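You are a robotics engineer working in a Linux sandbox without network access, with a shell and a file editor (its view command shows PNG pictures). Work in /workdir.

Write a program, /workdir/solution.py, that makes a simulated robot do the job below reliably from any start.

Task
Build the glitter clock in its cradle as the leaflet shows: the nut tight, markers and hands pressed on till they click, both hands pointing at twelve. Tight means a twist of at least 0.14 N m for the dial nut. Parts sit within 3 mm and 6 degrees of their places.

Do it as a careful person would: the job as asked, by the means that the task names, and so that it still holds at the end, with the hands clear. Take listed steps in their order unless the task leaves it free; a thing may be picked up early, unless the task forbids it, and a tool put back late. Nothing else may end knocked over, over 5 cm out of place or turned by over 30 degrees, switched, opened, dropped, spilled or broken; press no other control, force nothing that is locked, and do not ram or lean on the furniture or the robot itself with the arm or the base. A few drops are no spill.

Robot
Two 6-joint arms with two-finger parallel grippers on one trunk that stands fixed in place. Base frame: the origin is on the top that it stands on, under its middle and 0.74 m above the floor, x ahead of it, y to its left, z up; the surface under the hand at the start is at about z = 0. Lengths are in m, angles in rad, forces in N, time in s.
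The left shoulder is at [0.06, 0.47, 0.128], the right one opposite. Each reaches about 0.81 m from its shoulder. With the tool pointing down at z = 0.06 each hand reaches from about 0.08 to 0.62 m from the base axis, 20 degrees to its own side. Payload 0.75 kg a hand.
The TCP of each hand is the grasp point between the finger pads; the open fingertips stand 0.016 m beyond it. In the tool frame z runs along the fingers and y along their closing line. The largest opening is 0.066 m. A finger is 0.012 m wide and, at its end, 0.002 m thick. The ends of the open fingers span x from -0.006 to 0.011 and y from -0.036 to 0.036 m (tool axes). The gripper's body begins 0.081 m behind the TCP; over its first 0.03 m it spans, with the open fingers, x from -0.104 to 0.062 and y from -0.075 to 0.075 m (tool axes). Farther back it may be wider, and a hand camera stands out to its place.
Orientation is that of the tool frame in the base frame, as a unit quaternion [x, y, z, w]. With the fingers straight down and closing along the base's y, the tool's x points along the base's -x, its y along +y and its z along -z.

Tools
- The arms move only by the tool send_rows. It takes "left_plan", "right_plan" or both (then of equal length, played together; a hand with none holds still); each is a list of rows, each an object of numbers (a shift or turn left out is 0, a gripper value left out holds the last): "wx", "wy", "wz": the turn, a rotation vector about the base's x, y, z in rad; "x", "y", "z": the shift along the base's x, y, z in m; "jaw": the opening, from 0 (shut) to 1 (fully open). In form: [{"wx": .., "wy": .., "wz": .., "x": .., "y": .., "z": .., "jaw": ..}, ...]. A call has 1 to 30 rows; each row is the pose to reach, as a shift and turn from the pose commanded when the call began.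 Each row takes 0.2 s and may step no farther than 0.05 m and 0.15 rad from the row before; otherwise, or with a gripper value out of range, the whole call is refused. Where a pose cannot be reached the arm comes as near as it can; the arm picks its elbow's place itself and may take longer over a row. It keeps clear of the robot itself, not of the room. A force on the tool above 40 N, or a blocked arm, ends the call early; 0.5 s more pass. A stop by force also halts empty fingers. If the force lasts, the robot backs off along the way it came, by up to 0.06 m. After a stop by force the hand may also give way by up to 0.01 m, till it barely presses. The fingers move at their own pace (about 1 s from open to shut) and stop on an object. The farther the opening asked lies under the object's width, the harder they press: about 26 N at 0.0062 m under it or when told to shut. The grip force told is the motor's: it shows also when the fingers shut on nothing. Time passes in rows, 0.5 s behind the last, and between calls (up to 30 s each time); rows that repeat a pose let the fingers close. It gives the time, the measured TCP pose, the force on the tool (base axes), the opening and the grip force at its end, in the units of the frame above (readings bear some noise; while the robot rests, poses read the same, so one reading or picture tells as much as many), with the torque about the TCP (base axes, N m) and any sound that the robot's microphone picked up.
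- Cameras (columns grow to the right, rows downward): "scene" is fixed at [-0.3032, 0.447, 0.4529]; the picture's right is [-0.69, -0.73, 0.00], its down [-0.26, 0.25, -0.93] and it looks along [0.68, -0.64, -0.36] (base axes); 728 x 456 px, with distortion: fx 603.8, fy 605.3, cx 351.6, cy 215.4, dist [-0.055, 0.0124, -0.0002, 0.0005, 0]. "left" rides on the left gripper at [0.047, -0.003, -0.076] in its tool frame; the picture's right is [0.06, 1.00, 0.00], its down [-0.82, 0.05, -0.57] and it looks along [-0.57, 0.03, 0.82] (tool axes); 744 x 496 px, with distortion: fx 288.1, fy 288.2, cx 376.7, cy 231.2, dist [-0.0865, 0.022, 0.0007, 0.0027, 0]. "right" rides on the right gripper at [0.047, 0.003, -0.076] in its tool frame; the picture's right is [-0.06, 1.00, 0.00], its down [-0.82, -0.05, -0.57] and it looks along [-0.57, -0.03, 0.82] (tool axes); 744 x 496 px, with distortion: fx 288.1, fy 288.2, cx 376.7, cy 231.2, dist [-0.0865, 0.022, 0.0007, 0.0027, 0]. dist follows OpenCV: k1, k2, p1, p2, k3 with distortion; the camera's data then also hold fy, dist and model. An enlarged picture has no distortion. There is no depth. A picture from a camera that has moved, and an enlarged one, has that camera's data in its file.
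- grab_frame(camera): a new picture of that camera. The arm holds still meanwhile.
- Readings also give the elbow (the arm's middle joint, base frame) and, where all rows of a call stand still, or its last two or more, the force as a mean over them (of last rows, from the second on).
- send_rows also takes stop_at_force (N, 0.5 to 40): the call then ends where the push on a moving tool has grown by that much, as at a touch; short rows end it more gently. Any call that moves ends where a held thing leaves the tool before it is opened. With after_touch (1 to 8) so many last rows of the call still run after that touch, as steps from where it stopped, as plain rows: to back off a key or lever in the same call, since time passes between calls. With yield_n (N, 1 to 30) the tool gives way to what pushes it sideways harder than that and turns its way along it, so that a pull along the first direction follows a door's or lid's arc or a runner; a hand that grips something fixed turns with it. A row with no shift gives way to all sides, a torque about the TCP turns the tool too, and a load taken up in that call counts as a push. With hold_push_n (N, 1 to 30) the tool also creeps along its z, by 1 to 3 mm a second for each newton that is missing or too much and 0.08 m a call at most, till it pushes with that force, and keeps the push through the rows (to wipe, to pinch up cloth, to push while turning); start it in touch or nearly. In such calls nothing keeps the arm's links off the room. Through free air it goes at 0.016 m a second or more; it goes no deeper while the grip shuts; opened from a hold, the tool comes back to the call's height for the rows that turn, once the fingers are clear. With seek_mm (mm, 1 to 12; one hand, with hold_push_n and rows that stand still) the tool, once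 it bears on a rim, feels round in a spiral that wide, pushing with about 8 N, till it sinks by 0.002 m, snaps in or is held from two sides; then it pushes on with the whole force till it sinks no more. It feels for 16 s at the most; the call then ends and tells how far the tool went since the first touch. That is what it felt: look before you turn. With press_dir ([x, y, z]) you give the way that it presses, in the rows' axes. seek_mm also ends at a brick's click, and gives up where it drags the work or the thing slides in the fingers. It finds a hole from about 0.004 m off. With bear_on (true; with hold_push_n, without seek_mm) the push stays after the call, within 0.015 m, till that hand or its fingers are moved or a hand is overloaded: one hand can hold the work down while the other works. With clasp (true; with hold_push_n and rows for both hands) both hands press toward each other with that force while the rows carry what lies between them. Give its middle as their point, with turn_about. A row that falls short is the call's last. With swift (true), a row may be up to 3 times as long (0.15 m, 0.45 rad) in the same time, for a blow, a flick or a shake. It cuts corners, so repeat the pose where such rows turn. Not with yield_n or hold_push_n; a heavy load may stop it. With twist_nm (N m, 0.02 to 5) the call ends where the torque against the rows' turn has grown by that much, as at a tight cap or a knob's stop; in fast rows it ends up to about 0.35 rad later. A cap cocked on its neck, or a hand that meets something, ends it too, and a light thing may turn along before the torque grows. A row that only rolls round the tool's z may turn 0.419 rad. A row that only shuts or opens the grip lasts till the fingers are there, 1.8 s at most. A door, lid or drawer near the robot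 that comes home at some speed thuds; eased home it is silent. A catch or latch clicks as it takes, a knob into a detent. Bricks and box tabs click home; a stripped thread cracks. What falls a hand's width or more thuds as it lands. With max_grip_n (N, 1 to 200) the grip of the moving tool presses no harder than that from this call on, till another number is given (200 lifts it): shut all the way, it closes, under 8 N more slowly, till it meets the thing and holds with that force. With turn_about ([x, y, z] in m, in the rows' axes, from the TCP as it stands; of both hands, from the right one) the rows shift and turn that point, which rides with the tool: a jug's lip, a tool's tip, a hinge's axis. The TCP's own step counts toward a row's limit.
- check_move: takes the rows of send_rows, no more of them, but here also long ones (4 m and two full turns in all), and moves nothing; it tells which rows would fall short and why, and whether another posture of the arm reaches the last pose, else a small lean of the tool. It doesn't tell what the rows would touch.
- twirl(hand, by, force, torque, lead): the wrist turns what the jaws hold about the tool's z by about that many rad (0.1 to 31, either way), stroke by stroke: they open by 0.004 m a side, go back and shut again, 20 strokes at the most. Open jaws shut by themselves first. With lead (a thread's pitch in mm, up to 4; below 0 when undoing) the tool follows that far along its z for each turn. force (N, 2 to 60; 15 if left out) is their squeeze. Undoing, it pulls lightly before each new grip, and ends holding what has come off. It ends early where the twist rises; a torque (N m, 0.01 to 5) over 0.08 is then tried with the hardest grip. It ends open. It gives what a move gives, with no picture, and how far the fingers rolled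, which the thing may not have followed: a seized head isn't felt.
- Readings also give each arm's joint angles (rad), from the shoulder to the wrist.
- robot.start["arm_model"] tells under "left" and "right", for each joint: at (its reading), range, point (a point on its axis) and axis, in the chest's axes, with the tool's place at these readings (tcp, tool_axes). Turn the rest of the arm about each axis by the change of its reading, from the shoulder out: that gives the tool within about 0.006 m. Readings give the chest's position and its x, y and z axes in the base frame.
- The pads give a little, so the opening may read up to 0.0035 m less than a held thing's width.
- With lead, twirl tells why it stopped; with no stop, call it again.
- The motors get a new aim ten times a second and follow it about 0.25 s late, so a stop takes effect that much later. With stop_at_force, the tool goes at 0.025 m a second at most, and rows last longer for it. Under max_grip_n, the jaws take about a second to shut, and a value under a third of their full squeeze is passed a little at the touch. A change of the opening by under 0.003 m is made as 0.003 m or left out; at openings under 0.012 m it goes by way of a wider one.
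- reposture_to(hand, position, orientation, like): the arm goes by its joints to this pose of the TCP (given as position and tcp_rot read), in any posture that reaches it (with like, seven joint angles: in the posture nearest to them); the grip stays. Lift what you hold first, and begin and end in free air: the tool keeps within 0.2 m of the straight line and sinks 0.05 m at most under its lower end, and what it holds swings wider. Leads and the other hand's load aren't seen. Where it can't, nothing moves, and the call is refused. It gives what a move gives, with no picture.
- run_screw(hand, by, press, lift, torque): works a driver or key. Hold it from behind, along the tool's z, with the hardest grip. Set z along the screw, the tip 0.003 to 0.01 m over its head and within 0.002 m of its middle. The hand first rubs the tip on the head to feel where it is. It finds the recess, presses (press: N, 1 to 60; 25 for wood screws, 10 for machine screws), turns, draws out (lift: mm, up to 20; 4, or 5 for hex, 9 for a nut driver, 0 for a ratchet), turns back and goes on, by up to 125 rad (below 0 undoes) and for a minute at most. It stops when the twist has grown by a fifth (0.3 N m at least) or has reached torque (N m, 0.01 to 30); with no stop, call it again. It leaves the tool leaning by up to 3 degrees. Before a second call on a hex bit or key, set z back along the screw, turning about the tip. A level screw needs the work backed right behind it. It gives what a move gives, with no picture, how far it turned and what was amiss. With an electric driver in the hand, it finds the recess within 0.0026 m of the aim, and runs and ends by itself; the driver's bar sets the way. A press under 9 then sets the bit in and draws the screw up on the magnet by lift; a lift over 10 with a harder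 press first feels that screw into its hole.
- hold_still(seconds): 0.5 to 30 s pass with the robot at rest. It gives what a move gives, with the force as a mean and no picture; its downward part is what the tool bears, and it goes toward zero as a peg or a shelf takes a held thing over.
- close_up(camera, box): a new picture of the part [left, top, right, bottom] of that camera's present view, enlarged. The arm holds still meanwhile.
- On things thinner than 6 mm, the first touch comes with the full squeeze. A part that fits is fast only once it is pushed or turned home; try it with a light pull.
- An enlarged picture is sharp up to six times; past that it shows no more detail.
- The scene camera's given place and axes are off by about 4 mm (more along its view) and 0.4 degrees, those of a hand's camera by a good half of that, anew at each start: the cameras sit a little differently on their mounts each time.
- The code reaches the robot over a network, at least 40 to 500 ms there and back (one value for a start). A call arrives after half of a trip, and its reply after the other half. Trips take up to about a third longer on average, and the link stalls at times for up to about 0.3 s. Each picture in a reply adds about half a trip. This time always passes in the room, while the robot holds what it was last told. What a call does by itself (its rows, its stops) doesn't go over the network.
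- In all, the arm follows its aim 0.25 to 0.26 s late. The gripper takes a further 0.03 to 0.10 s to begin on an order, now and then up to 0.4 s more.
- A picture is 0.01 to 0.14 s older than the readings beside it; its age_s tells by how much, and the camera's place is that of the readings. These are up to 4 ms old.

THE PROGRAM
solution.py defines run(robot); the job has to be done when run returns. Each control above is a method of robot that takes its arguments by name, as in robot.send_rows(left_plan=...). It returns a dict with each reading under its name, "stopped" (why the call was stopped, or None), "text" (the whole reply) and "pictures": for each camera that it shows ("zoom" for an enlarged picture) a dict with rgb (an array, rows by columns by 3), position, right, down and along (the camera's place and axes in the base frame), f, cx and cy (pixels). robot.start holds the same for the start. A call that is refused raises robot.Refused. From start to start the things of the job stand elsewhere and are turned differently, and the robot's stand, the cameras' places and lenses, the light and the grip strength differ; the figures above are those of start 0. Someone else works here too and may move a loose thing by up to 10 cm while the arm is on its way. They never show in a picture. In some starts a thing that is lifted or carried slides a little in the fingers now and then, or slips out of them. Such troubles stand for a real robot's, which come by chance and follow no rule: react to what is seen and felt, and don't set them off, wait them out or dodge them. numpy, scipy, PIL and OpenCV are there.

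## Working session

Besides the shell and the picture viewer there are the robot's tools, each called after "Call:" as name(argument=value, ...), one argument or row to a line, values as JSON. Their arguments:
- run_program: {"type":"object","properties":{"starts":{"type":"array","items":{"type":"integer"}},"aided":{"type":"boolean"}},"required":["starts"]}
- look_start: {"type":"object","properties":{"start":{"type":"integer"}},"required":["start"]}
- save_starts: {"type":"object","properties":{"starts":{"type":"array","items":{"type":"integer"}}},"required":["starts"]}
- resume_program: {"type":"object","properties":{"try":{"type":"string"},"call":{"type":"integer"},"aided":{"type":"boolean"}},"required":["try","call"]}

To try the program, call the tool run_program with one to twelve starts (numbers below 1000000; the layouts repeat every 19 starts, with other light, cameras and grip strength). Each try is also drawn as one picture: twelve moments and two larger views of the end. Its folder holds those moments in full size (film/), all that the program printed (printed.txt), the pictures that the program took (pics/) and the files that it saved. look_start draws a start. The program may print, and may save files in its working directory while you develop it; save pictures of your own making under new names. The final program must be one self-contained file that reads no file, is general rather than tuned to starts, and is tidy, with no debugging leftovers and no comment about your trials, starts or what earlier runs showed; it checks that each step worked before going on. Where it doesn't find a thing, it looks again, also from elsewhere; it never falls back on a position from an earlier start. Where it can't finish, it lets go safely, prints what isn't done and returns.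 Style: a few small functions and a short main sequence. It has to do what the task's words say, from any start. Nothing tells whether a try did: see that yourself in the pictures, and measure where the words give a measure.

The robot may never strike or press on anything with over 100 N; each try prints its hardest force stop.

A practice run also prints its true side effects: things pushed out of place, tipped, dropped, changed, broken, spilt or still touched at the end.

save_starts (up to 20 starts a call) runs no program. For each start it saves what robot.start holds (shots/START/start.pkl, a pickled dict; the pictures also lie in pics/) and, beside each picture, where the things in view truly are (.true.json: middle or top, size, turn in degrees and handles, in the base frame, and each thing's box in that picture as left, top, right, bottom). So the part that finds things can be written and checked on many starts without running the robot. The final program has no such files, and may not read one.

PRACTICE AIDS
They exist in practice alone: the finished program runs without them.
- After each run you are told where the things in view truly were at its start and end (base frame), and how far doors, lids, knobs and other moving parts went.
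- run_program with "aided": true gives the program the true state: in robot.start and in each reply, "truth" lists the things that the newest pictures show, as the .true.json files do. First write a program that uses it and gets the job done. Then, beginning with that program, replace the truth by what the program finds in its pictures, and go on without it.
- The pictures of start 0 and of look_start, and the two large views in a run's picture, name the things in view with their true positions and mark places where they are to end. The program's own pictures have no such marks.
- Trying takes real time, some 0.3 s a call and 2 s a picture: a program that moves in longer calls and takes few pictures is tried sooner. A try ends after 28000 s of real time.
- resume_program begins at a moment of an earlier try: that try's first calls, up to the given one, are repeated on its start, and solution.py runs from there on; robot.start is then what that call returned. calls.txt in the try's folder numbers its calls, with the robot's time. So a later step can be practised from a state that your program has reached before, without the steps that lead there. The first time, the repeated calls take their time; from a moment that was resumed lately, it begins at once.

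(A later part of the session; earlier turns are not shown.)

```bash
cd /workdir; cat dev/src/c_arm.py dev/src/d_scene.py
```

```text
from b_vision import *  # DEV


# ---------------------------------------------------------------- the arm

class Trouble(Exception):
    """A step did not work out as it should."""


FULL_OPENING, SAFE_HEIGHT = 0.066, 0.065
ROW_KEYS = ("x", "y", "z", "wx", "wy", "wz")
HOME, WRIST = np.array([0, 0.05, -0.1, 0, 1.62, 0]), np.array([-0.05, 0, -0.15, 1])
# What the readings miss: the shoulder's place and lean, joint zeros, sag under gravity, the camera's mount.
ERROR_SPREAD = np.repeat([0.008, 0.005, 0.04, 0.015, 0.004, 0.005], [3, 2, 6, 4, 3, 3])
FRICTION, FRICTION_PER_REACH = np.array([1.5, 2, 4, 2.5, 3.5, 1]) / 1000, np.array([0, 35, 8, 0, 0, 0]) / 1000
# How far each joint's aim must lead, per N m at the shoulder, for a push straight down.
GIVE = np.array([0, 1, 0.37, 0, 0, 0]) / 215
# Cuts through a finger, in mm: z, least and greatest x, its inner and outer side beyond half the opening.
FINGER = [(0, -5.5, 5.5, 0, 2), (-5, -7.5, 6.6, 0.5, 4), (-10, -9.4, 7.7, 1, 6.3), (-16, -11.7, 9, 1.5, 9),
          (-26, -15.5, 11, 2.6, 13.3), (-36, -19.5, 13, 3.8, 17.5), (-52, -26, 16.5, 5.5, 24.5), (-72, -32, 25, 7.5, 28)]
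BODY = MM * np.array([(x, y, -93) for x in (-27, 21) for y in range(-78, 79, 26)]
                     + [(x, y, -111) for x in (-112, -85, -58) for y in (-28, 0, 28)]
                     + [(x, y, z) for x, z in ((47, -76), (64, -89)) for y in (-14, 14)]
                     + [(x, y, z) for x in (-40, 35) for y in (-40, 40) for z in (-145, -215)])
# The robot keeps its hand this far from a block of these half sizes at the foot of its arm.
FOOT_DISTANCE, FOOT = 0.097, np.array([0.029, 0.022, 0.042])


def finger_points(opening, side, margin=0.0):
    return np.array([(x * MM + np.sign(x) * margin, side * (opening / 2 + y), z * MM + margin)
                     for z, low, high, inner, outer in FINGER for x in (low, 0, high)
                     for y in (inner * MM - margin, outer * MM + margin)])


def gripper_points(opening):
    return np.vstack([finger_points(opening, -1), finger_points(opening, 1), BODY])


class Arm:
    """One arm. Poses given to it and by it are true ones; it turns them into readings with its error model."""

    def __init__(self, robot, side, scene):
        self.robot, self.side, self.scene = robot, side, scene
        self.shoulder = np.array([0.06, 0.47 if side == "left" else -0.47, 0.128])
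        self.errors, self.tint, self.calibrated, self.rounds = np.zeros(21), np.ones(3), False, 0
        self.partner, self.load, self.hold, self.held_width, self.snapped = None, None, None, 0.0, False
        self.shunned = []
        self.note(robot.start)
        self.aimed = self.joints
        self.mount = inv(self.reading) @ camera_pose(robot.start["pictures"][side])

    def note(self, reply):
        """Take over the readings of a reply; tells why the call was stopped, if it was."""
        side = self.side
        axes = Rotation.from_quat(reply[side + "_tcp_rot"]).as_matrix()
        self.reading = pose(reply[side + "_position"], axes) @ pose(TIP)
        self.joints, self.width = solve_joints(self.reading, self.shoulder), reply[side + "_width"]
        self.force, self.reply = np.array(reply[side + "_ft_force"]), reply
        text = reply.get("text", "")
        if "snap" in text or "pop" in text:
            self.snapped = text.rfind("snap") > text.rfind("pop")
        stopped = reply.get("stopped") or "out of reach" * ("out of reach" in text)
        if stopped:
            self.aimed = self.joints
        if self.load:
            self.follow_load()
        return stopped

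    def follow_load(self):
        """Move the load along with the hand. When the movement slips, the fingers may catch it again by its shaft."""
        load = self.load
        load.pose = self.tool @ self.hold
        if self.width < 0.7 * self.held_width:
            self.width = self.held_width = self.robot.hold_still(seconds=1.5)[self.side + "_width"]
            if self.width > 1.5 * MM:
                self.hold = pose((0, 0, 0.025 * (load.shape is MOVEMENT))) @ self.hold
            else:
                self.load, load.pose, load.askew = None, levelled(load.pose, 0), load.shape in (MOVEMENT, DIAL)
            raise Trouble(f"the {load.shape.name} has slipped {'in' if self.load else 'out of'} the fingers")

    def true_tool(self, joints, errors=None):
        errors = self.errors if errors is None else errors
        frames, angles = link_frames(joints, self.shoulder), joints + errors[5:11]
        for index in range(1, 5):
            lever = frames[-1][..., :3, 3] - frames[index - 1][..., :3, 3]
            angles[..., index] += errors[10 + index] * np.cross(frames[index][..., :3, LINKS[index][0]], lever)[..., 2]
        return pose(self.shoulder) @ from_vector([*errors[:5], 0]) @ link_frames(angles, np.zeros(3))[-1]

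    def true_camera(self, joints, errors=None):
        errors = self.errors if errors is None else errors
        return self.true_tool(joints, errors) @ self.mount @ from_vector(errors[15:])

    @property
    def tool(self):
        return self.true_tool(self.joints)

    def joints_for(self, tool):
        joints = wanted = solve_joints(tool, self.shoulder, 0.997)
        for _ in range(3):
            joints = joints + wrapped(wanted - solve_joints(self.true_tool(joints), self.shoulder))
        return joints

    def bearing(self, point):
        return np.arctan2(point[1] - self.shoulder[1], point[0] - self.shoulder[0])

    def points(self, joints, opening):
        """Points all over the gripper and what it holds, in these postures."""
        load = [moved(self.hold, solid[::1 + len(solid) // 40]) for solid in self.load.shape.bulk] if self.load else []
        return moved(self.true_tool(joints), np.vstack([gripper_points(opening), *load]))

    def gap(self, joints, opening, ignore=()):
        """How clear of everything the gripper, its load and the arm are in these postures."""
        frames = link_frames(joints, self.shoulder)
        elbow = (frames[1] @ pose((-UPPER_ARM[0], 0, 0)))[..., None, :3, 3]
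        past_foot = np.abs(moved(frames[-1], gripper_points(FULL_OPENING)) - self.shoulder * (1, 1, 0)) - FOOT
        return np.min([self.scene.gap(self.points(joints, opening), (*ignore, self.load)), self.scene.room_gap(elbow) - 0.06,
                       norm(np.maximum(past_foot, 0), axis=-1).min(-1) - FOOT_DISTANCE], 0)

    def awkwardness(self, tools, opening, ignore=(), least=0.0005, ample=0.008):
        """How strained, cramped or near to a pose that failed each of these tool poses is; infinite if impossible."""
        joints, total = self.joints_for(tools), np.full(tools.shape[:-2], np.inf)
        valid = ((joints > JOINT_LOW) & (joints < JOINT_HIGH)).all(-1)
        valid &= solve_joints(tools, self.shoulder)[..., 2] > JOINT_LOW[2]
        if valid.any():
            gaps = self.gap(joints[valid], opening, ignore)
            strain = (np.maximum(np.abs(joints[valid] - HOME) - (9, 0.8, 0.8, 0.6, 0.7, 1.6), 0) ** 2).sum(1)
            total[valid] = np.where(gaps < least, np.inf, strain + 4 * ramp(gaps, ample, least) ** 2)
        for tool in self.shunned:
            total += 20 * ramp(norm((tools - tool) @ WRIST, axis=-1), 0.1, 0.03)
        return total

    def in_steps(self, start, goal, step):
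        """Postures from one to another, so close together that the tool moves no more than a step between them."""
        tools = link_frames(np.linspace(start, goal, 11), self.shoulder)[-1]
        moves = difference(tools[1:], tools[:-1])
        count = max(norm(moves[:, :3], axis=1).max() / step, norm(moves[:, 3:], axis=1).max() / min(0.14, 4 * step))
        return np.linspace(start, goal, int(10 * count) + 2)[1:]

    def send(self, aims, opening=None, **options):
        """Change the joints' aims as these do from their first; tells why the arm was stopped, if it was."""
        aims = np.array(aims) - aims[0] + self.aimed
        path = link_frames(aims, self.shoulder)[-1] @ pose(-TIP)
        for first in range(0, len(path) - 1, 22):
            rows = [dict(zip(ROW_KEYS, step)) for step in difference(path[first + 1:first + 23], path[first]).tolist()]
            if opening is not None:
                rows[0]["jaw"] = float(np.clip(opening / FULL_OPENING, 0, 1))
            self.aimed = aims[first + len(rows)]
            stopped = self.note(self.robot.send_rows(**{self.side + "_plan": rows}, **options))
            if stopped:
                return stopped

    def anchor(self):
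        """Command the present pose outright, so that the joints' aims are known exactly."""
        self.aimed, tcp = self.joints, self.reading @ pose(-TIP)
        self.note(self.robot.reposture_to(hand=self.side, position=tcp[:3, 3].tolist(), like=self.reply[self.side + "_joint angles"],
                                          orientation=Rotation.from_matrix(tcp[:3, :3]).as_quat().tolist()))

    def roll(self, angle, step=0.38, **options):
        """Turn the last joint alone."""
        angles = np.r_[np.linspace(0, angle, int(abs(angle) / step) + 2), angle]
        return self.send(np.outer(angles, np.eye(6)[5]), **options)

    def play(self, postures, rest, opening=None, **options):
        """Send the arm through these postures, leading each joint by the angle that its friction swallows."""
        reach = norm(link_frames(postures[-1], np.zeros(3))[-1][:2, 3])
        friction, lead, aims = FRICTION + reach * FRICTION_PER_REACH, np.zeros(6), [self.joints]
        for before, after in zip([self.joints, *postures], postures):
            lead = np.clip(lead + 20 * (after - before), -friction, friction)
            aims.extend(self.in_steps(aims[-1], after + lead, 0.046))
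        return self.send(aims + aims[-1:] * rest + [postures[-1]], opening, **options)

    def route(self, tool, opening, margin):
        """Postures that lead to a pose through free air, rising toward the home posture as far as is needed."""
        ends, routes = np.array([self.joints, self.joints_for(tool)]), []
        for blend in (0, 0.1, 0.2, 0.35, 0.6, 1):
            corners = [ends[0], *(ends + blend * (HOME - ends) * (0, 1, 1, 1, 1, 0)), ends[1]]
            probes = np.vstack([self.in_steps(a, b, 0.008) for a, b in zip([ends[0], *corners], corners)])
            gaps, heights = self.gap(probes, opening), self.points(probes, opening)[..., 2].min(1)
            away = norm(self.true_tool(probes)[:, None, :2, 3] - self.true_tool(ends)[:, :2, 3], axis=2)
            lack = max((np.minimum((gaps[[0, -1]] - MM + away / 6).min(1), margin) - gaps).max(),
                       (np.minimum((heights[[0, -1]] - 5 * MM + away / 2).min(1), SAFE_HEIGHT) - heights).max())
            routes.append((lack, corners))
            if lack < 0:
                break
        lack, corners = min(routes, key=lambda route: route[0])
        lack > 0 and log("  CRAMPED", round(lack * 1e3, 1), [round(route[0] * 1e3) for route in routes])  # DEV
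        if lack > margin + 0.01:
            raise Trouble(f"the {self.side} arm has no free way")
        return corners

    def travel(self, tool, opening=None, step=0.035, margin=0.015):
        corners = self.route(tool, max(self.width, opening or 0), margin)
        legs = [self.in_steps(a, b, step) for a, b in zip(corners, corners[1:]) if norm(a - b) > 0]
        stopped = self.play(np.vstack(legs or corners[-1:]), 3, opening)
        if stopped:
            self.shunned.append(tool)
            raise Trouble(f"the {self.side} arm was stopped on its way: {stopped}")

    def glide(self, tool, step=0.01, rest=4, opening=None, **options):
        """Go straight to a near pose; tells why the arm was stopped, if it was."""
        start = self.tool
        move = to_vector(inv(start) @ tool)
        count = int(max(norm(move[:3]) / step, norm(move[3:]) / min(0.13, 10 * step))) + 1
        joints = self.joints_for(start @ from_vector(np.linspace(0, 1, count + 1)[1:, None] * move))
        return self.play(joints, rest, opening, **options)

    def settle(self, tool, tolerance=0.7 * MM, tries=5):
        """Creep up to a pose until the soft joints have really got there."""
        for _ in range(tries):
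            miss = difference(tool, self.tool)
            log("   settle", np.round(miss * 1e3, 1))  # DEV
            if norm(miss[:2]) < tolerance and abs(miss[2]) < 3 * tolerance and norm(miss[3:]) < 1.5 * DEG:
                return
            if self.glide(tool):
                raise Trouble("the hand met something")

    def feel(self, tools):
        """Go through poses that something may keep the hand from, and stop pressing on it afterwards."""
        joints = self.joints_for(tools)
        if self.play(joints, 3):
            raise Trouble("the hand met something")
        self.send([joints[-1], self.joints])

    def lower(self, tool):
        """Come gently down to a pose; tells how far above it the hand has stayed."""
        height = (self.tool - tool)[2, 3] - 2 * MM
        self.feel(pose([(0, 0, z) for z in np.linspace(height, -MM, int(abs(height) / (3 * MM)) + 2)]) @ tool)
        log("   lower", np.round(difference(self.tool, tool) * 1e3, 1), self.force)  # DEV
        return (self.tool - tool)[2, 3]

    def push(self, *forces):
        """Add these forces, one after the other, to a push straight down: the soft joints aim past the touch."""
        return self.send(np.outer([0, *forces], norm(self.reading[:2, 3] - self.shoulder[:2]) * GIVE))

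    def press(self, force):
        self.push(*force * np.array([0.3, 0.55, 0.75, 0.9, 1, 1, 1, 1, 0.6, 0.3, 0, 0, 0]))

    def grip(self, opening, **options):
        self.play(self.joints[None], 5, opening, **options)

    def develop(self, data):
        """The picture for a camera's data, with the camera where it truly was."""
        joints = solve_joints(camera_pose(data) @ inv(self.mount), self.shoulder)
        fingers = [moved(self.true_tool(joints), finger_points(data["opening"], side, MM)) for side in (-1, 1)]
        picture = Picture(data, self.true_camera(joints), self.tint, fingers)
        picture.data, picture.joints = data, joints
        return picture

    def picture(self, target=None, radius=None, of_load=False):
        """A wide picture, or an enlarged one of what lies within a radius round the target."""
        if target is None:
            data = self.robot.grab_frame(camera=self.side)["pictures"][self.side]
        else:
            lens = Picture(self.robot.start["pictures"][self.side], self.true_camera(self.joints))
            middle, half = np.clip(lens.project(target), 40, lens.size - 40), radius * lens.pixels_per_metre(target)
            corners = np.clip(middle + np.outer((-1, 1), (1.2, 1)) * max(half, 41), 0, lens.size - 1)
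            data = self.robot.close_up(camera=self.side, box=corners.astype(int).ravel().tolist())["pictures"]["zoom"]
        log_picture(self, data)  # DEV
        picture = self.develop({**data, "opening": self.width})
        if self.load and not of_load:
            picture.hide(self.load.solids(MM if radius else 5 * MM))
        return picture

    def view(self, target, distance, yaws, slants, drops, costs=0.0, least=0.02):
        """The best tool pose that shows the target from this distance, or None.

        The line of sight has a yaw and a slant from the vertical; `drop` puts it below the picture's middle.
        """
        yaws, slants, drops, costs = (grid.ravel() for grid in np.broadcast_arrays(yaws, slants, drops, costs))
        sight = 35 * DEG + drops
        behind = np.c_[np.sin(sight), 0 * sight, -np.cos(sight)] * distance - self.mount[:3, 3]
        tools = pose(target) @ downward(self.bearing(target) + yaws, slants - sight) @ pose(behind)
        costs = costs + self.awkwardness(tools, FULL_OPENING, least=least, ample=least + 0.02)
        return tools[costs.argmin()] if np.isfinite(costs.min()) else None
from c_arm import *  # DEV


# ---------------------------------------------------------------- what stands on the table

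class Thing:
    """Something in the scene: `sure` once it was seen from close by, `fitted` once it is part of the clock."""

    def __init__(self, shape, frame, seen_from=None):
        self.shape, self.pose, self.seen_from = shape, frame, seen_from
        self.sure, self.fitted, self.askew, self.setbacks, self.turned = False, False, False, 0, 0

    @property
    def place(self):
        return self.pose[:3, 3]

    @property
    def middle(self):
        return (self.pose @ pose(self.shape.middle))[:3, 3]

    def solids(self, margin=0.0):
        return [moved(self.pose, solid + margin * np.sign(solid - solid.mean(0))) for solid in self.shape.bulk]


TRUNK = Shape("trunk", black, [lathe((75, 0), (75, 110)), lathe((55, 0), (55, 700))])
ARM_BASE = Shape("arm base", black, [lathe((105, 0), (105, 25)), lathe((70, 0), (70, 150))])
STAND = Shape("stand", brown, [lathe((45, 0), (45, 45))])
BIG = [TRAY, CRADLE, MOVEMENT, DIAL]
MAP_STEP, MAP_CORNER, MAP_SIZE = 0.005, np.array([-0.3, -0.9]), (240, 340)
GROUND = np.stack([*np.meshgrid(*[MAP_CORNER[i] + MAP_STEP * np.arange(MAP_SIZE[i]) for i in (0, 1)], indexing="ij"),
                   np.zeros(MAP_SIZE)], -1)


def distance_map(blocked):
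    return cv2.distanceTransform((~blocked).astype(np.uint8), cv2.DIST_L2, 5) * MAP_STEP


def look_up(ground_map, points):
    cells = np.clip(np.round((points[..., :2] - MAP_CORNER) / MAP_STEP), 0, np.array(MAP_SIZE) - 1).astype(int)
    return ground_map[cells[..., 0], cells[..., 1]]


def tidied(mask, holes, specks):
    closed = cv2.morphologyEx(mask.astype(np.uint8), cv2.MORPH_CLOSE, np.ones((holes, holes)))
    return cv2.morphologyEx(closed, cv2.MORPH_OPEN, np.ones((specks, specks))) > 0


class Scene:
    """The known things, and maps of the distance to the walls and leaflet and to cloth on the table."""

    def __init__(self):
        self.stand = Thing(STAND, pose((0, 0, -1)))
        self.fixed = [self.stand, Thing(TRUNK, pose())] + [Thing(ARM_BASE, pose((0.06, y, 0))) for y in (-0.47, 0.47)]
        self.things = []
        self.room = self.cloth = np.ones(MAP_SIZE)

    def the(self, shape):
        return next((thing for thing in self.things if thing.shape is shape), None)

    def built_in(self, shape):
        return next((thing for thing in self.things if thing.shape is shape and thing.fitted), None)

    def loose(self):
        return [thing for thing in self.things if thing.shape not in BIG and not thing.fitted]

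    def move(self, thing, frame):
        """Note a thing's new pose; the parts of the clock move together, and by less than an eighth of a turn."""
        if thing.fitted:
            frame = min(frame @ turns(4), key=lambda each: abs(heading(inv(thing.pose) @ each)))
        change = frame @ inv(thing.pose)
        for other in self.things:
            if other is thing or other.fitted and thing.fitted:
                other.pose = change @ other.pose

    def level(self, place):
        """The height of what a small thing rests on at this place."""
        for shape, top in ((DIAL, FACE), (TRAY, 5 * MM)):
            thing = self.the(shape)
            if thing and shape.distance(moved(inv(thing.pose), np.array([[*place[:2], thing.place[2]]])))[0] < 0:
                return thing.place[2] + top
        return 0.0

    def room_gap(self, points):
        leaning = points - points[..., 2:] * (0.3, 0, 0)
        return look_up(self.room, leaning).min(-1)

    def gap(self, points, ignore=()):
        """The least distance from each set of points to anything."""
        gaps = np.minimum(points[..., 2], outside(look_up(self.cloth, points) - MAP_STEP, points[..., 2] - 0.045))
        gaps = np.minimum(gaps.min(-1), self.room_gap(points) - MAP_STEP)
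        low, high = points.reshape(-1, 3).min(0), points.reshape(-1, 3).max(0)
        for thing in self.fixed + self.things:
            extent = (thing.shape.radius + 0.05,) * 2 + (0.1,)
            if thing not in ignore and (thing.place > low - extent).all() and (thing.place < high + extent).all():
                gaps = np.minimum(gaps, thing.shape.distance(moved(inv(thing.pose), points)).min(-1))
        return gaps

    def chart(self, pictures, dial):
        """Make the maps from wide pictures: the walls and the leaflet are paler than the table."""
        total, weight, cloth = np.zeros((3, *MAP_SIZE))
        for picture in map(copy.copy, pictures):
            picture.hide(dial.solids(0.015))
            pixels = picture.project(GROUND)
            shown = picture.shows(pixels) & ((GROUND - picture.camera[:3, 3]) @ picture.camera[:3, 2] > 0.1)
            colours = picture.sample(pixels)
            share = shown * picture.likeness(plain, colours)
            total, weight = total + share * picture.likeness(paleness, colours), weight + share
            cloth += shown * (picture.likeness(navy, colours) - 2 * share)
        sums = [cv2.GaussianBlur(layer, (0, 0), 1) + 1e-4 * cv2.GaussianBlur(layer, (0, 0), 12) for layer in (total, weight)]
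        shade = sums[0] / (sums[1] + 1e-12)
        x, y = GROUND[..., 0], GROUND[..., 1]
        table = np.median(shade[(abs(x - 0.35) < 0.1) & (abs(y + 0.25) < 0.3)])
        tall = tidied((shade > table + 0.055) & ((x > 0.35) & (y < 0.1) | (x > 0.6) | (x > 0.25) & (y < -0.55)), 3, 13)
        tall = np.logical_or.accumulate(tall | tall[int((0.3 - MAP_CORNER[0]) / MAP_STEP)])
        self.room = distance_map(tall) - distance_map(~tall)
        self.cloth = distance_map(tidied(tidied((cloth > 0.3) & (x > 0.1) & (y > 0), 1, 5), 25, 1))


# ---------------------------------------------------------------- recognising the large things

def best_fit(pictures, shape, guesses, slack, reaches, count=160):
    return max((Fit(pictures, shape, guess, slack, reaches, count) for guess in guesses), key=lambda fit: fit.match)


def twelve_direction(picture, middle):
    """The dial's yaw from its colours: it is blue at nine and red at three."""
    points = middle + MM * np.array([(x, y, 0) for x in range(-55, 56, 5) for y in range(-55, 56, 5)
                                     if np.hypot(x, y) < 55])
    pixels = picture.project(points)
    redness = picture.likeness(lambda red, blue, light: red - blue / 2, picture.sample(pixels[None]))[0]
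    shown = picture.shows(pixels)
    slope = np.linalg.lstsq(np.c_[points[:, :2], np.ones(len(points))][shown], redness[shown], rcond=None)[0]
    return np.arctan2(slope[1], slope[0])


def wall_contrast(picture, frame):
    """How much brighter the wall round the cradle's pocket and notch is than the shade on its two sides."""
    x, y = np.meshgrid(np.arange(-45, 46), np.arange(-45, 52))
    block, pocket, notch = (np.maximum(abs(x) - width / 2, abs(y - middle) - length / 2)
                            for width, length, middle in ((73, 83, 5), (57.5, 57.5, 0), (19, 40, 19)))
    beside = np.maximum(block, -np.minimum(pocket, notch))
    light = np.log(picture.sample(picture.project(moved(frame, MM * np.dstack([x, y, 35 + 0 * x]))))[..., 0] + 10)
    return light[abs(beside + 2) < 1.5].mean() - light[abs(beside - 1.5) < 1.1].mean()


def spot(picture, shape, level, tilt=0):
    """Fits for all that looks like this large thing in a picture, at about this level and tilt."""
    sides, leans = shape.size[:2], [turn @ spin(0, tilt) @ inv(turn) for turn in turns(6 if tilt else 1)]
    top = level + shape.solids[0][:, 2].max()
    for blob in blobs(picture, shape.material, top, 0.6 * sides.min(), 9):
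        if blob.width < 0.75 * sides.min() or blob.length > 1.25 * sides.max() + 0.025:
            continue
        if shape is DIAL:
            blob.middle = cv2.minEnclosingCircle(blob.edge / np.float32(MM))[0] * np.array(MM)
            yaws = twelve_direction(picture, np.array([*blob.middle, top])) + np.array([0, -12, 12]) * DEG
        else:
            yaws = blob.direction + np.arange(1, 5, 2 if shape is TRAY else 1) * np.pi / 2
        yield best_fit([picture], shape, [pose((*blob.middle, level)) @ lean @ spin(2, yaw) for lean in leans for yaw in yaws],
                       (15, 15, 10, 4, 4, 15), (12,) * (3 if tilt else 1) + (6, 3), 240)
```

```bash
cd /workdir; cat dev/src/e_survey.py dev/src/f_parts.py
```

```text
from d_scene import *  # DEV


# ---------------------------------------------------------------- looking round and calibrating

# Where the hands look round from: bearing (degrees) and distance from the shoulder, height, pitch (degrees).
LOOKOUTS = {"right": [(-10, 0.3, 0.26, 0), (-10, 0.24, 0.2, -15), (40, 0.24, 0.2, -15), (70, 0.24, 0.2, -15),
                      (50, 0.3, 0.26, 0), (50, 0.5, 0.26, 15), (60, 0.45, 0.26, 0), (70, 0.5, 0.26, 15)],
            "left": [(-75, 0.3, 0.25, -10), (-65, 0.36, 0.25, -10), (-45, 0.4, 0.25, 0)]}
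PARKING = {"right": (25, 0.27, 0.26, 0), "left": (-5, 0.26, 0.24, 0)}
# Distance, and in degrees the line of sight's yaw, its slant and how far below the picture's middle it lies.
CALIBRATION_VIEWS = [(0.26, 0, 10, 10), (0.36, 0, 30, 0), (0.25, 0, 50, 15), (0.3, -70, 20, 15), (0.2, -140, 30, 5),
                     (0.2, -40, 45, 10), (0.18, 0, 5, 15), (0.2, 40, 45, 10), (0.22, 70, 25, 10), (0.2, 140, 30, 5)]
LOOSELY = (15, 15, 10, 4, 4, 10)


def station(arm, bearing, distance, height, pitch):
    place = arm.shoulder * (1, 1, 0) + (distance * np.cos(bearing * DEG), distance * np.sin(bearing * DEG), height)
    return pose(place) @ downward(bearing * DEG, pitch * DEG)


def park(arm):
    parking = station(arm, *PARKING[arm.side])
    if norm(arm.tool[:3, 3] - parking[:3, 3]) > 0.04:
        arm.travel(parking)


def look_round(arm):
    """Wide pictures of the whole table, each time from slightly different places."""
    pictures, shift = [], np.array([(0, 0, 0, 0), (7, 0.01, 0.01, 2), (3, -0.02, 0.03, -4)])[arm.rounds % 3]
    arm.rounds += 1
    for lookout in LOOKOUTS[arm.side]:
        arm.travel(station(arm, *lookout + shift))
        pictures.append(arm.picture())
    if arm.calibrated:
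        return pictures
    arm.tint = table_tint([picture.data for picture in pictures])
    return [arm.develop(picture.data) for picture in pictures]


def adjust(arm, landmark, fits, freedom):
    """Find the arm's errors, and the landmark's place, that explain these fits; tells how far off each stays."""
    joints = np.array([fit.pictures[0].joints for fit in fits])
    seen = np.array([inv(fit.pictures[0].camera) @ fit.pose for fit in fits])
    noise = inv([fit.information + np.eye(6) for fit in fits]) + np.diag(np.repeat([0.2 * MM, 0.0007], 3) ** 2)
    weights, start = inv(np.linalg.cholesky(noise)), landmark.pose
    spread = np.r_[ERROR_SPREAD, freedom, freedom, 10 * freedom]

    def placed(values):
        return start @ pose((*values[21:23], 0)) @ spin(2, values[23])

    def misfit(values):
        gaps = to_vector(inv(arm.true_camera(joints, values[:21]) @ seen) @ placed(values))
        return np.r_[(weights @ gaps[..., None]).ravel(), values / spread]

    result = least_squares(misfit, np.r_[arm.errors, 0, 0, 0], x_scale=spread, loss="soft_l1", f_scale=3, ftol=1e-4)
    arm.errors, landmark.pose = result.x[:21], placed(result.x)
    return np.sqrt(np.mean(result.fun[:-24].reshape(-1, 6) ** 2, 1))


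def calibrate(arm, landmark):
    """Learn what the arm's readings miss by looking at one thing from many sides."""
    shape, fits = landmark.shape, []
    asides, shares = np.meshgrid(np.arange(-45, 46, 15), (1, 0.75, 0.5))
    for distance, yaw, slant, drop in CALIBRATION_VIEWS:
        top = landmark.place + (0, 0, shape.height)
        tool = arm.view(top, distance, (yaw + asides) * DEG, slant * shares * DEG, drop * DEG,
                        (asides / 30) ** 2 + 3 * (1 - shares), least=0.03)
        if tool is None:
            continue
        arm.travel(tool, margin=0.03)
        picture = arm.picture(top, shape.radius + 0.025)
        guesses = [guess for fit in spot(picture, shape, landmark.place[2]) for guess in fit.pose @ turns(2)
                   if abs(heading(inv(landmark.pose) @ guess)) < 0.25]
        fit = best_fit([picture], shape, [landmark.pose] + guesses, LOOSELY, (12, 6, 3, 1.5, 1), 320)
        log("  view", np.round(to_vector(inv(landmark.pose) @ fit.pose) * 1e3, 1), round(fit.match, 2))  # DEV
        if fit.match > 0.3:
            fits.append(fit)
            misfits = adjust(arm, landmark, fits, 0.02)
            log("   adjust", np.round(misfits, 1))  # DEV
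            if misfits.max() > 2.5:
                del fits[misfits.argmax()]
                adjust(arm, landmark, fits, 0.02)
    if len(fits) < 6:
        raise Trouble(f"the {arm.side} arm's views of the {shape.name} do not agree")
    arm.calibrated = True
    return [fit.pictures[0] for fit in fits]


def learn_dial(arm, dial, pictures):
    """Learn the dial's glitter pattern, and with it refine the arm's errors."""
    for count in (1, len(pictures)):
        pictures, DIAL.pattern = [arm.develop(picture.data) for picture in pictures], None
        dial.pose = Fit(pictures, DIAL, dial.pose, (2, 2, 0.01, 0.01, 0.01, 2), (2, 1, 0.7), 320).pose
        DIAL.pattern = learn_pattern(pictures[:count], dial.pose)
        adjust(arm, dial, [Fit([picture], DIAL, dial.pose, LOOSELY, (3, 1)) for picture in pictures], 0.01)
from e_survey import *  # DEV


# ---------------------------------------------------------------- finding the parts

CHANCE = np.random.default_rng(1)


def look_at(arm, target, distance, yaw, slant):
    """Bring the hand's camera as near to this view of the target as the arm allows."""
    asides, slants = np.arange(-90, 91, 15)[:, None, None], np.array([0, -12, 12, 24])[:, None]
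    for factor in (1, 1.3, 1.8):
        tool = arm.view(target, distance * factor, yaw + asides * DEG, (slant + slants) * DEG,
                        np.array([8, 20]) * DEG, (asides / 30) ** 2 + (slants / 12) ** 2 + np.array([0, 0.7]), 0.025)
        if tool is not None:
            return arm.travel(tool, FULL_OPENING)
    raise Trouble(f"the {arm.side} hand cannot get a view")


def in_plain_view(picture, thing):
    sight = thing.middle - picture.camera[:3, 3]
    pixels = picture.project(np.vstack(thing.solids(4 * MM)))
    return norm(sight[:2]) < -1.15 * sight[2] and norm(sight) < 0.5 and picture.shows(pixels).all()


def still_there(picture, thing):
    points = moved(thing.pose, thing.shape.solids[0] * 0.6 + thing.shape.solids[0].mean(0) * 0.4)
    return picture.likeness(thing.shape.material, picture.sample(picture.project(points)[None])).mean() > 0.15


def unknown(material, length, width):
    return Shape("unknown", material, [slab(length / MM, width / MM, 0.45 * width / MM, (0, 16))])


def sightings(scene, picture):
    """A box round each gold or black patch that is of the size of a small part."""
    dial = scene.the(DIAL)
    face = dial.place + (0, 0, FACE)
    for material, level in itertools.product((gold, black), [0] + [face[2]] * dial.fitted):
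        for blob in blobs(picture, material, level + 8 * MM, 7 * MM, 5 if material is black else 1):
            place = np.array([*blob.middle, level])
            on_dial = norm(picture.on_level(picture.project(place + (0, 0, 8 * MM)), face[2]) - face) < DIAL.radius
            if (blob.whole and 9 * MM < blob.width < 0.032 and blob.length < 0.075 and -0.03 < place[0] < 0.66
                    and min(look_up(scene.room, place), look_up(scene.cloth, place)) > 0.004 and on_dial == (level > 0)):
                yield Thing(unknown(material, blob.length, blob.width), pose(place) @ spin(2, blob.direction), picture.camera[:3, 3])


def overlap(thing, other):
    return (thing.shape.material is other.shape.material
            and thing.shape.distance(moved(inv(thing.pose), other.middle[None]))[0] < 5 * MM)


def spot_best(scene, pictures, shape, level):
    """The best fit for a large thing; a fallen dial may lie on the table or on its stand, or lean on something."""
    dial, restings = scene.the(DIAL), [(level, 0)]
    if shape is MOVEMENT:
        pictures = [copy.copy(picture) for picture in pictures]
        for picture in pictures:
            picture.hide([solid for thing in (*scene.fixed, dial) for solid in thing.solids()])
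    if shape is DIAL and dial and dial.askew:
        restings += [(0, 0), (STAND.height, 0), (0.032, 22 * DEG)]
    fits = [fit for picture in pictures for resting in restings for fit in spot(picture, shape, *resting)
            if fit.match > 0.45 and look_up(scene.room, fit.pose[:3, 3]) > 0.02]
    return max(fits, key=lambda fit: fit.support * fit.match, default=None)


def notice(scene, picture):
    """Bring the scene up to date with a wide picture; tells which small things in it are not settled yet."""
    dial, movement = scene.the(DIAL), scene.the(MOVEMENT)
    for thing in map(scene.the, (TRAY, DIAL) if dial.fitted else BIG):
        fit = spot_best(scene, [picture], thing.shape, thing.place[2])
        if (fit and norm(fit.pose[:2, 3] - thing.place[:2]) > 0.015 + 0.3 * max(0.7 - fit.match, 0)
                and fit.support > 40 + Fit([picture], thing.shape, thing.pose, LOOSELY, (5, 3), 240).support):
            log("  MOVED", thing.shape.name, thing.place * 1e3, fit.pose[:3, 3] * 1e3, fit.match, fit.support)  # DEV
            thing.sure, thing.askew = False, thing.askew and thing is dial
            scene.move(thing, fit.pose if thing.askew else levelled(fit.pose, thing.place[2]))
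    picture = copy.copy(picture)
    picture.hide([solid for thing in (*scene.fixed, scene.the(CRADLE), movement) for solid in thing.solids(3 * MM)], dial.solids())
    picture.hide([moved(dial.pose, NUMERAL), *movement.solids(3 * MM)[-2:]]
                 + [solid for thing in scene.things if thing.fitted and thing.shape not in BIG for solid in thing.solids(3 * MM)])
    for thing in scene.loose():
        if in_plain_view(picture, thing) and not (thing.sure and still_there(picture, thing)):
            scene.things.remove(thing)
    fresh = [new for new in sightings(scene, picture) if not any(old.sure and overlap(old, new) for old in scene.loose())]
    scene.things += [new for new in fresh if not any(overlap(old, new) for old in scene.loose())]
    return fresh


def likelihood(pictures, shape, frame):
    """How well each picture on its own shows this shape at about this pose, roughly and in detail."""
    rough = [Fit([picture], shape, frame, (1.5, 1.5, 1.5, 3, 3, 3), (2.5, 1.5, 1.5), 80) for picture in pictures]
    fine = [Fit(fit.pictures, shape, fit.pose, (1, 1, 1, 3, 3, 3), (1, 0.5, 0.4)) for fit in rough]
    return np.mean([fit.match for fit in rough + fine])


def guesses_for(shape, seen, level):
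    """Poses in which a part would cover the patch that was seen; glare may have hidden either end of a hand."""
    count = 8 if shape in LYING else 2 if shape.kind in HANDS else 1
    spare = (shape.size[1] - seen.shape.size[0]) / 2
    for turn in turns(count):
        frame = pose((*seen.middle[:2], level)) @ spin(2, heading(seen.pose) + np.pi / 2) @ turn
        rays = moved(frame, np.vstack(shape.solids)) - seen.seen_from
        patch = moved(inv(seen.pose), seen.seen_from + rays * (seen.middle - seen.seen_from)[2] / rays[:, 2:])
        frame = pose(-seen.pose[:3, :2] @ (patch.max(0) + patch.min(0))[:2] / 2) @ frame
        yield from frame @ pose([(0, spare, 0), (0, -spare, 0)] if shape.kind in HANDS and spare > 3 * MM else [(0, 0, 0)])


def recognise(pictures, seen, level):
    """The part and pose that explain best what these close pictures show of a thing, and how well."""
    slack, found = (5, 5, 3 if level > 0.01 else 1.5, 10 if level else 1, 1, 25), []
    for shape in ROUND + HANDS + [POCKETED] * int(0 < level < 0.01) + TOPPLED:
        if shape in OVERTURNED + EDGEWISE and not any(0.15 < match < 0.7 and kind is shape.kind for match, kind, _ in found):
            continue
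        if shape.material is seen[0].shape.material:
            guesses = [guess for each in seen[-3:] for guess in guesses_for(shape, each, level)]
            best = best_fit(pictures, shape, guesses, slack, (6, 4, 2.5, 1.5, 1), 80).pose
            found += [(likelihood(pictures, shape, frame), shape, frame)
                      for frame in [best] + [best @ spin(2, np.pi)] * (shape in LYING)]
    log("   recognise", [(entry[1].name, float(round(entry[0], 2))) for entry in found])  # DEV
    return max(found, key=lambda entry: entry[0] - 0.05 * (entry[1] in OVERTURNED + EDGEWISE))


def examine(arm, thing):
    """Look at a small thing from close by and from several sides, to settle what it is and how it lies."""
    def look(yaw):
        look_at(arm, target, 0.2, yaw, 30)
        near = [other for other in notice(scene, arm.picture())
                if other.shape.material is material and norm(other.middle - target) < 0.03]
        seen.extend(sorted(near, key=lambda other: norm(other.middle - target))[:1])
        latest = (seen or [thing])[-1]
        pictures.append(arm.picture(latest.middle, latest.shape.size.max() / 2 + 0.014))
        return latest.middle

    scene, pictures, material, aside = arm.scene, [], thing.shape.material, CHANCE.uniform(-10, 10)
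    seen = [copy.copy(thing)] * (thing.shape.name == "unknown" and thing.seen_from is not None)
    target, thing.sure, from_afar = thing.middle, False, len(seen)
    thing.setbacks += 0.1
    for yaw in (aside - 55, aside + 55):
        target = look(yaw * DEG)
    if seen:
        match, shape, frame = recognise(pictures, seen, scene.level(target))
        if shape in LYING:
            look(wrapped(2 * (heading(frame) - arm.bearing(target))) / 2)
            match, shape, frame = recognise(pictures, seen, scene.level(target))
        if match < 0.35:
            shape, frame = unknown(material, 0.02, 0.02), levelled(pose(target), frame[2, 3])
        thing.shape, thing.pose = shape, frame
        fitted = any(other.fitted and other.shape not in BIG and overlap(other, thing) for other in scene.things)
        thing.sure = (match >= 0.35 or len(seen) > from_afar) and not fitted
        log("  examined", thing.shape.name, np.round(thing.middle * 1e3, 1), round(heading(thing.pose) / DEG), round(match, 2))  # DEV
    stale = [other for other in scene.loose() if not other.sure and any(overlap(other, each) for each in (thing, *seen))]
    scene.things = [other for other in scene.things if other not in (thing, *stale)] + [thing] * thing.sure


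def trace(arm, movement):
    """Find a fallen movement, which may lie aslant or on top of something, by its gold shaft amid black."""
    spots = movement.place * (1, 1, 0) + MM * np.moveaxis(np.mgrid[-100:101:2, -100:101:2, 16:70:2], 0, -1).reshape(101, -1, 3)
    pictures, votes = [], 0
    for yaw in (-75 * DEG, 0, 75 * DEG):
        look_at(arm, movement.middle, 0.24, yaw, 25)
        picture = arm.picture(movement.middle, 0.11)
        pixels, scale = picture.project(spots), picture.pixels_per_metre(movement.middle)
        layer = (cv2.GaussianBlur(picture.likeness(gold), (0, 0), 2 * MM * scale)
                 * cv2.GaussianBlur(picture.likeness(black) * picture.clear, (0, 0), 12 * MM * scale))
        votes = votes + np.log(0.02 + cv2.remap(layer, pixels.astype(np.float32), None, cv2.INTER_LINEAR))
        pictures.append(picture)
    leans = np.array([pose(), *(turns(6) @ spin(0, 20 * DEG))])
    guesses = (pose(spots.reshape(-1, 3)[votes.argmax()]) @ leans[:, None] @ turns(16) @ pose((0, 0, -0.02))).reshape(-1, 4, 4)
    for keep, reaches in ((12, (8, 5, 3)), (4, (8, 5, 3, 2)), (1, (5, 3, 2, 1.5))):
        fits = sorted((Fit(pictures, MOVEMENT, guess, (3, 3, 3, 12, 12, 15), reaches, 100) for guess in guesses),
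                      key=lambda fit: -fit.match)
        guesses = [fit.pose for fit in fits[:keep]]
    log("  traced", to_vector(fits[0].pose) * 1e3, round(fits[0].match, 2))  # DEV
    movement.sure = fits[0].match > 0.23
    movement.pose = fits[0].pose if movement.sure else levelled(arm.scene.the(CRADLE).pose, 0)
    return movement.sure


def measure(arm, thing):
    """Look at the cradle, the movement or the dial from two sides, and settle its pose; tells if it is there."""
    shape, pictures = thing.shape, []
    if thing.askew and shape is MOVEMENT:
        return trace(arm, thing)
    for yaw in (-55 * DEG, 55 * DEG):
        look_at(arm, thing.middle, shape.radius + 0.14, yaw, 15)
        wide = arm.picture()
        fit = spot_best(arm.scene, [wide], shape, thing.place[2]) or Fit([wide], shape, thing.pose, LOOSELY, (8, 5, 3))
        if fit.match < 0.45:
            return False
        if norm(fit.pose[:2, 3] - thing.place[:2]) > 0.006:
            pictures = []
        arm.scene.move(thing, fit.pose if thing.askew else levelled(fit.pose, thing.place[2]))
        notice(arm.scene, wide)
        pictures.append(arm.picture(thing.middle, shape.radius + 0.02))
    guesses = [thing.pose @ spin(2, turn * np.pi / 2) for turn in range(1 if shape is DIAL else 4)]
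    fit = best_fit(pictures, shape, guesses, (10, 10, 1, 0.5, 0.5, 10), (8, 4, 2, 1), 300)
    arm.scene.move(thing, fit.pose)
    thing.sure = fit.match > 0.4
    if shape is CRADLE and not thing.fitted:
        thing.pose = max((fit.pose @ spin(2, turn * np.pi / 2) for turn in range(4)),
                         key=lambda frame: sum(wall_contrast(picture, frame) for picture in pictures))
    log("  measured", shape.name, np.round(thing.place * 1e3, 1), round(heading(thing.pose) / DEG, 1), round(fit.match, 2))  # DEV
    return thing.sure


def search(arm):
    """Look round once more, and give what could not be made out before another chance."""
    for thing in arm.scene.loose():
        thing.sure &= thing.shape.name != "unknown"
    for picture in look_round(arm):
        notice(arm.scene, picture)


def locate(arm, shape):
    """The cradle, the movement or the dial, with its pose settled."""
    thing = arm.scene.the(shape)
    if not thing.sure and not measure(arm, thing):
        thing.askew = shape is not CRADLE and not thing.fitted
        raise Trouble(f"the {shape.name} cannot be made out")
    return thing


def find(arm, kind):
    """The handiest loose part of this kind, seen from close by, or None; what lies on the dial comes first."""
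    def unlikeliness(thing):
        sides = np.sort(thing.shape.size[:2]) - np.sort(kind.size[:2])
        size = 0 if thing.shape.kind is kind else norm(np.maximum(np.abs(sides - (0, 4 * MM)) - (2 * MM, 6 * MM), 0))
        return (norm(thing.place - arm.shoulder) + 30 * size + thing.setbacks
                - 0.5 * (thing.shape.kind is kind) - 1.5 * (thing.place[2] > 0.03))

    for _ in range(20):
        thing = min((thing for thing in arm.scene.loose() if thing.shape.material is kind.material
                     and (thing.shape.kind is kind or not thing.sure)), key=unlikeliness, default=None)
        if thing is None or thing.sure:
            return thing
        examine(arm, thing)
```

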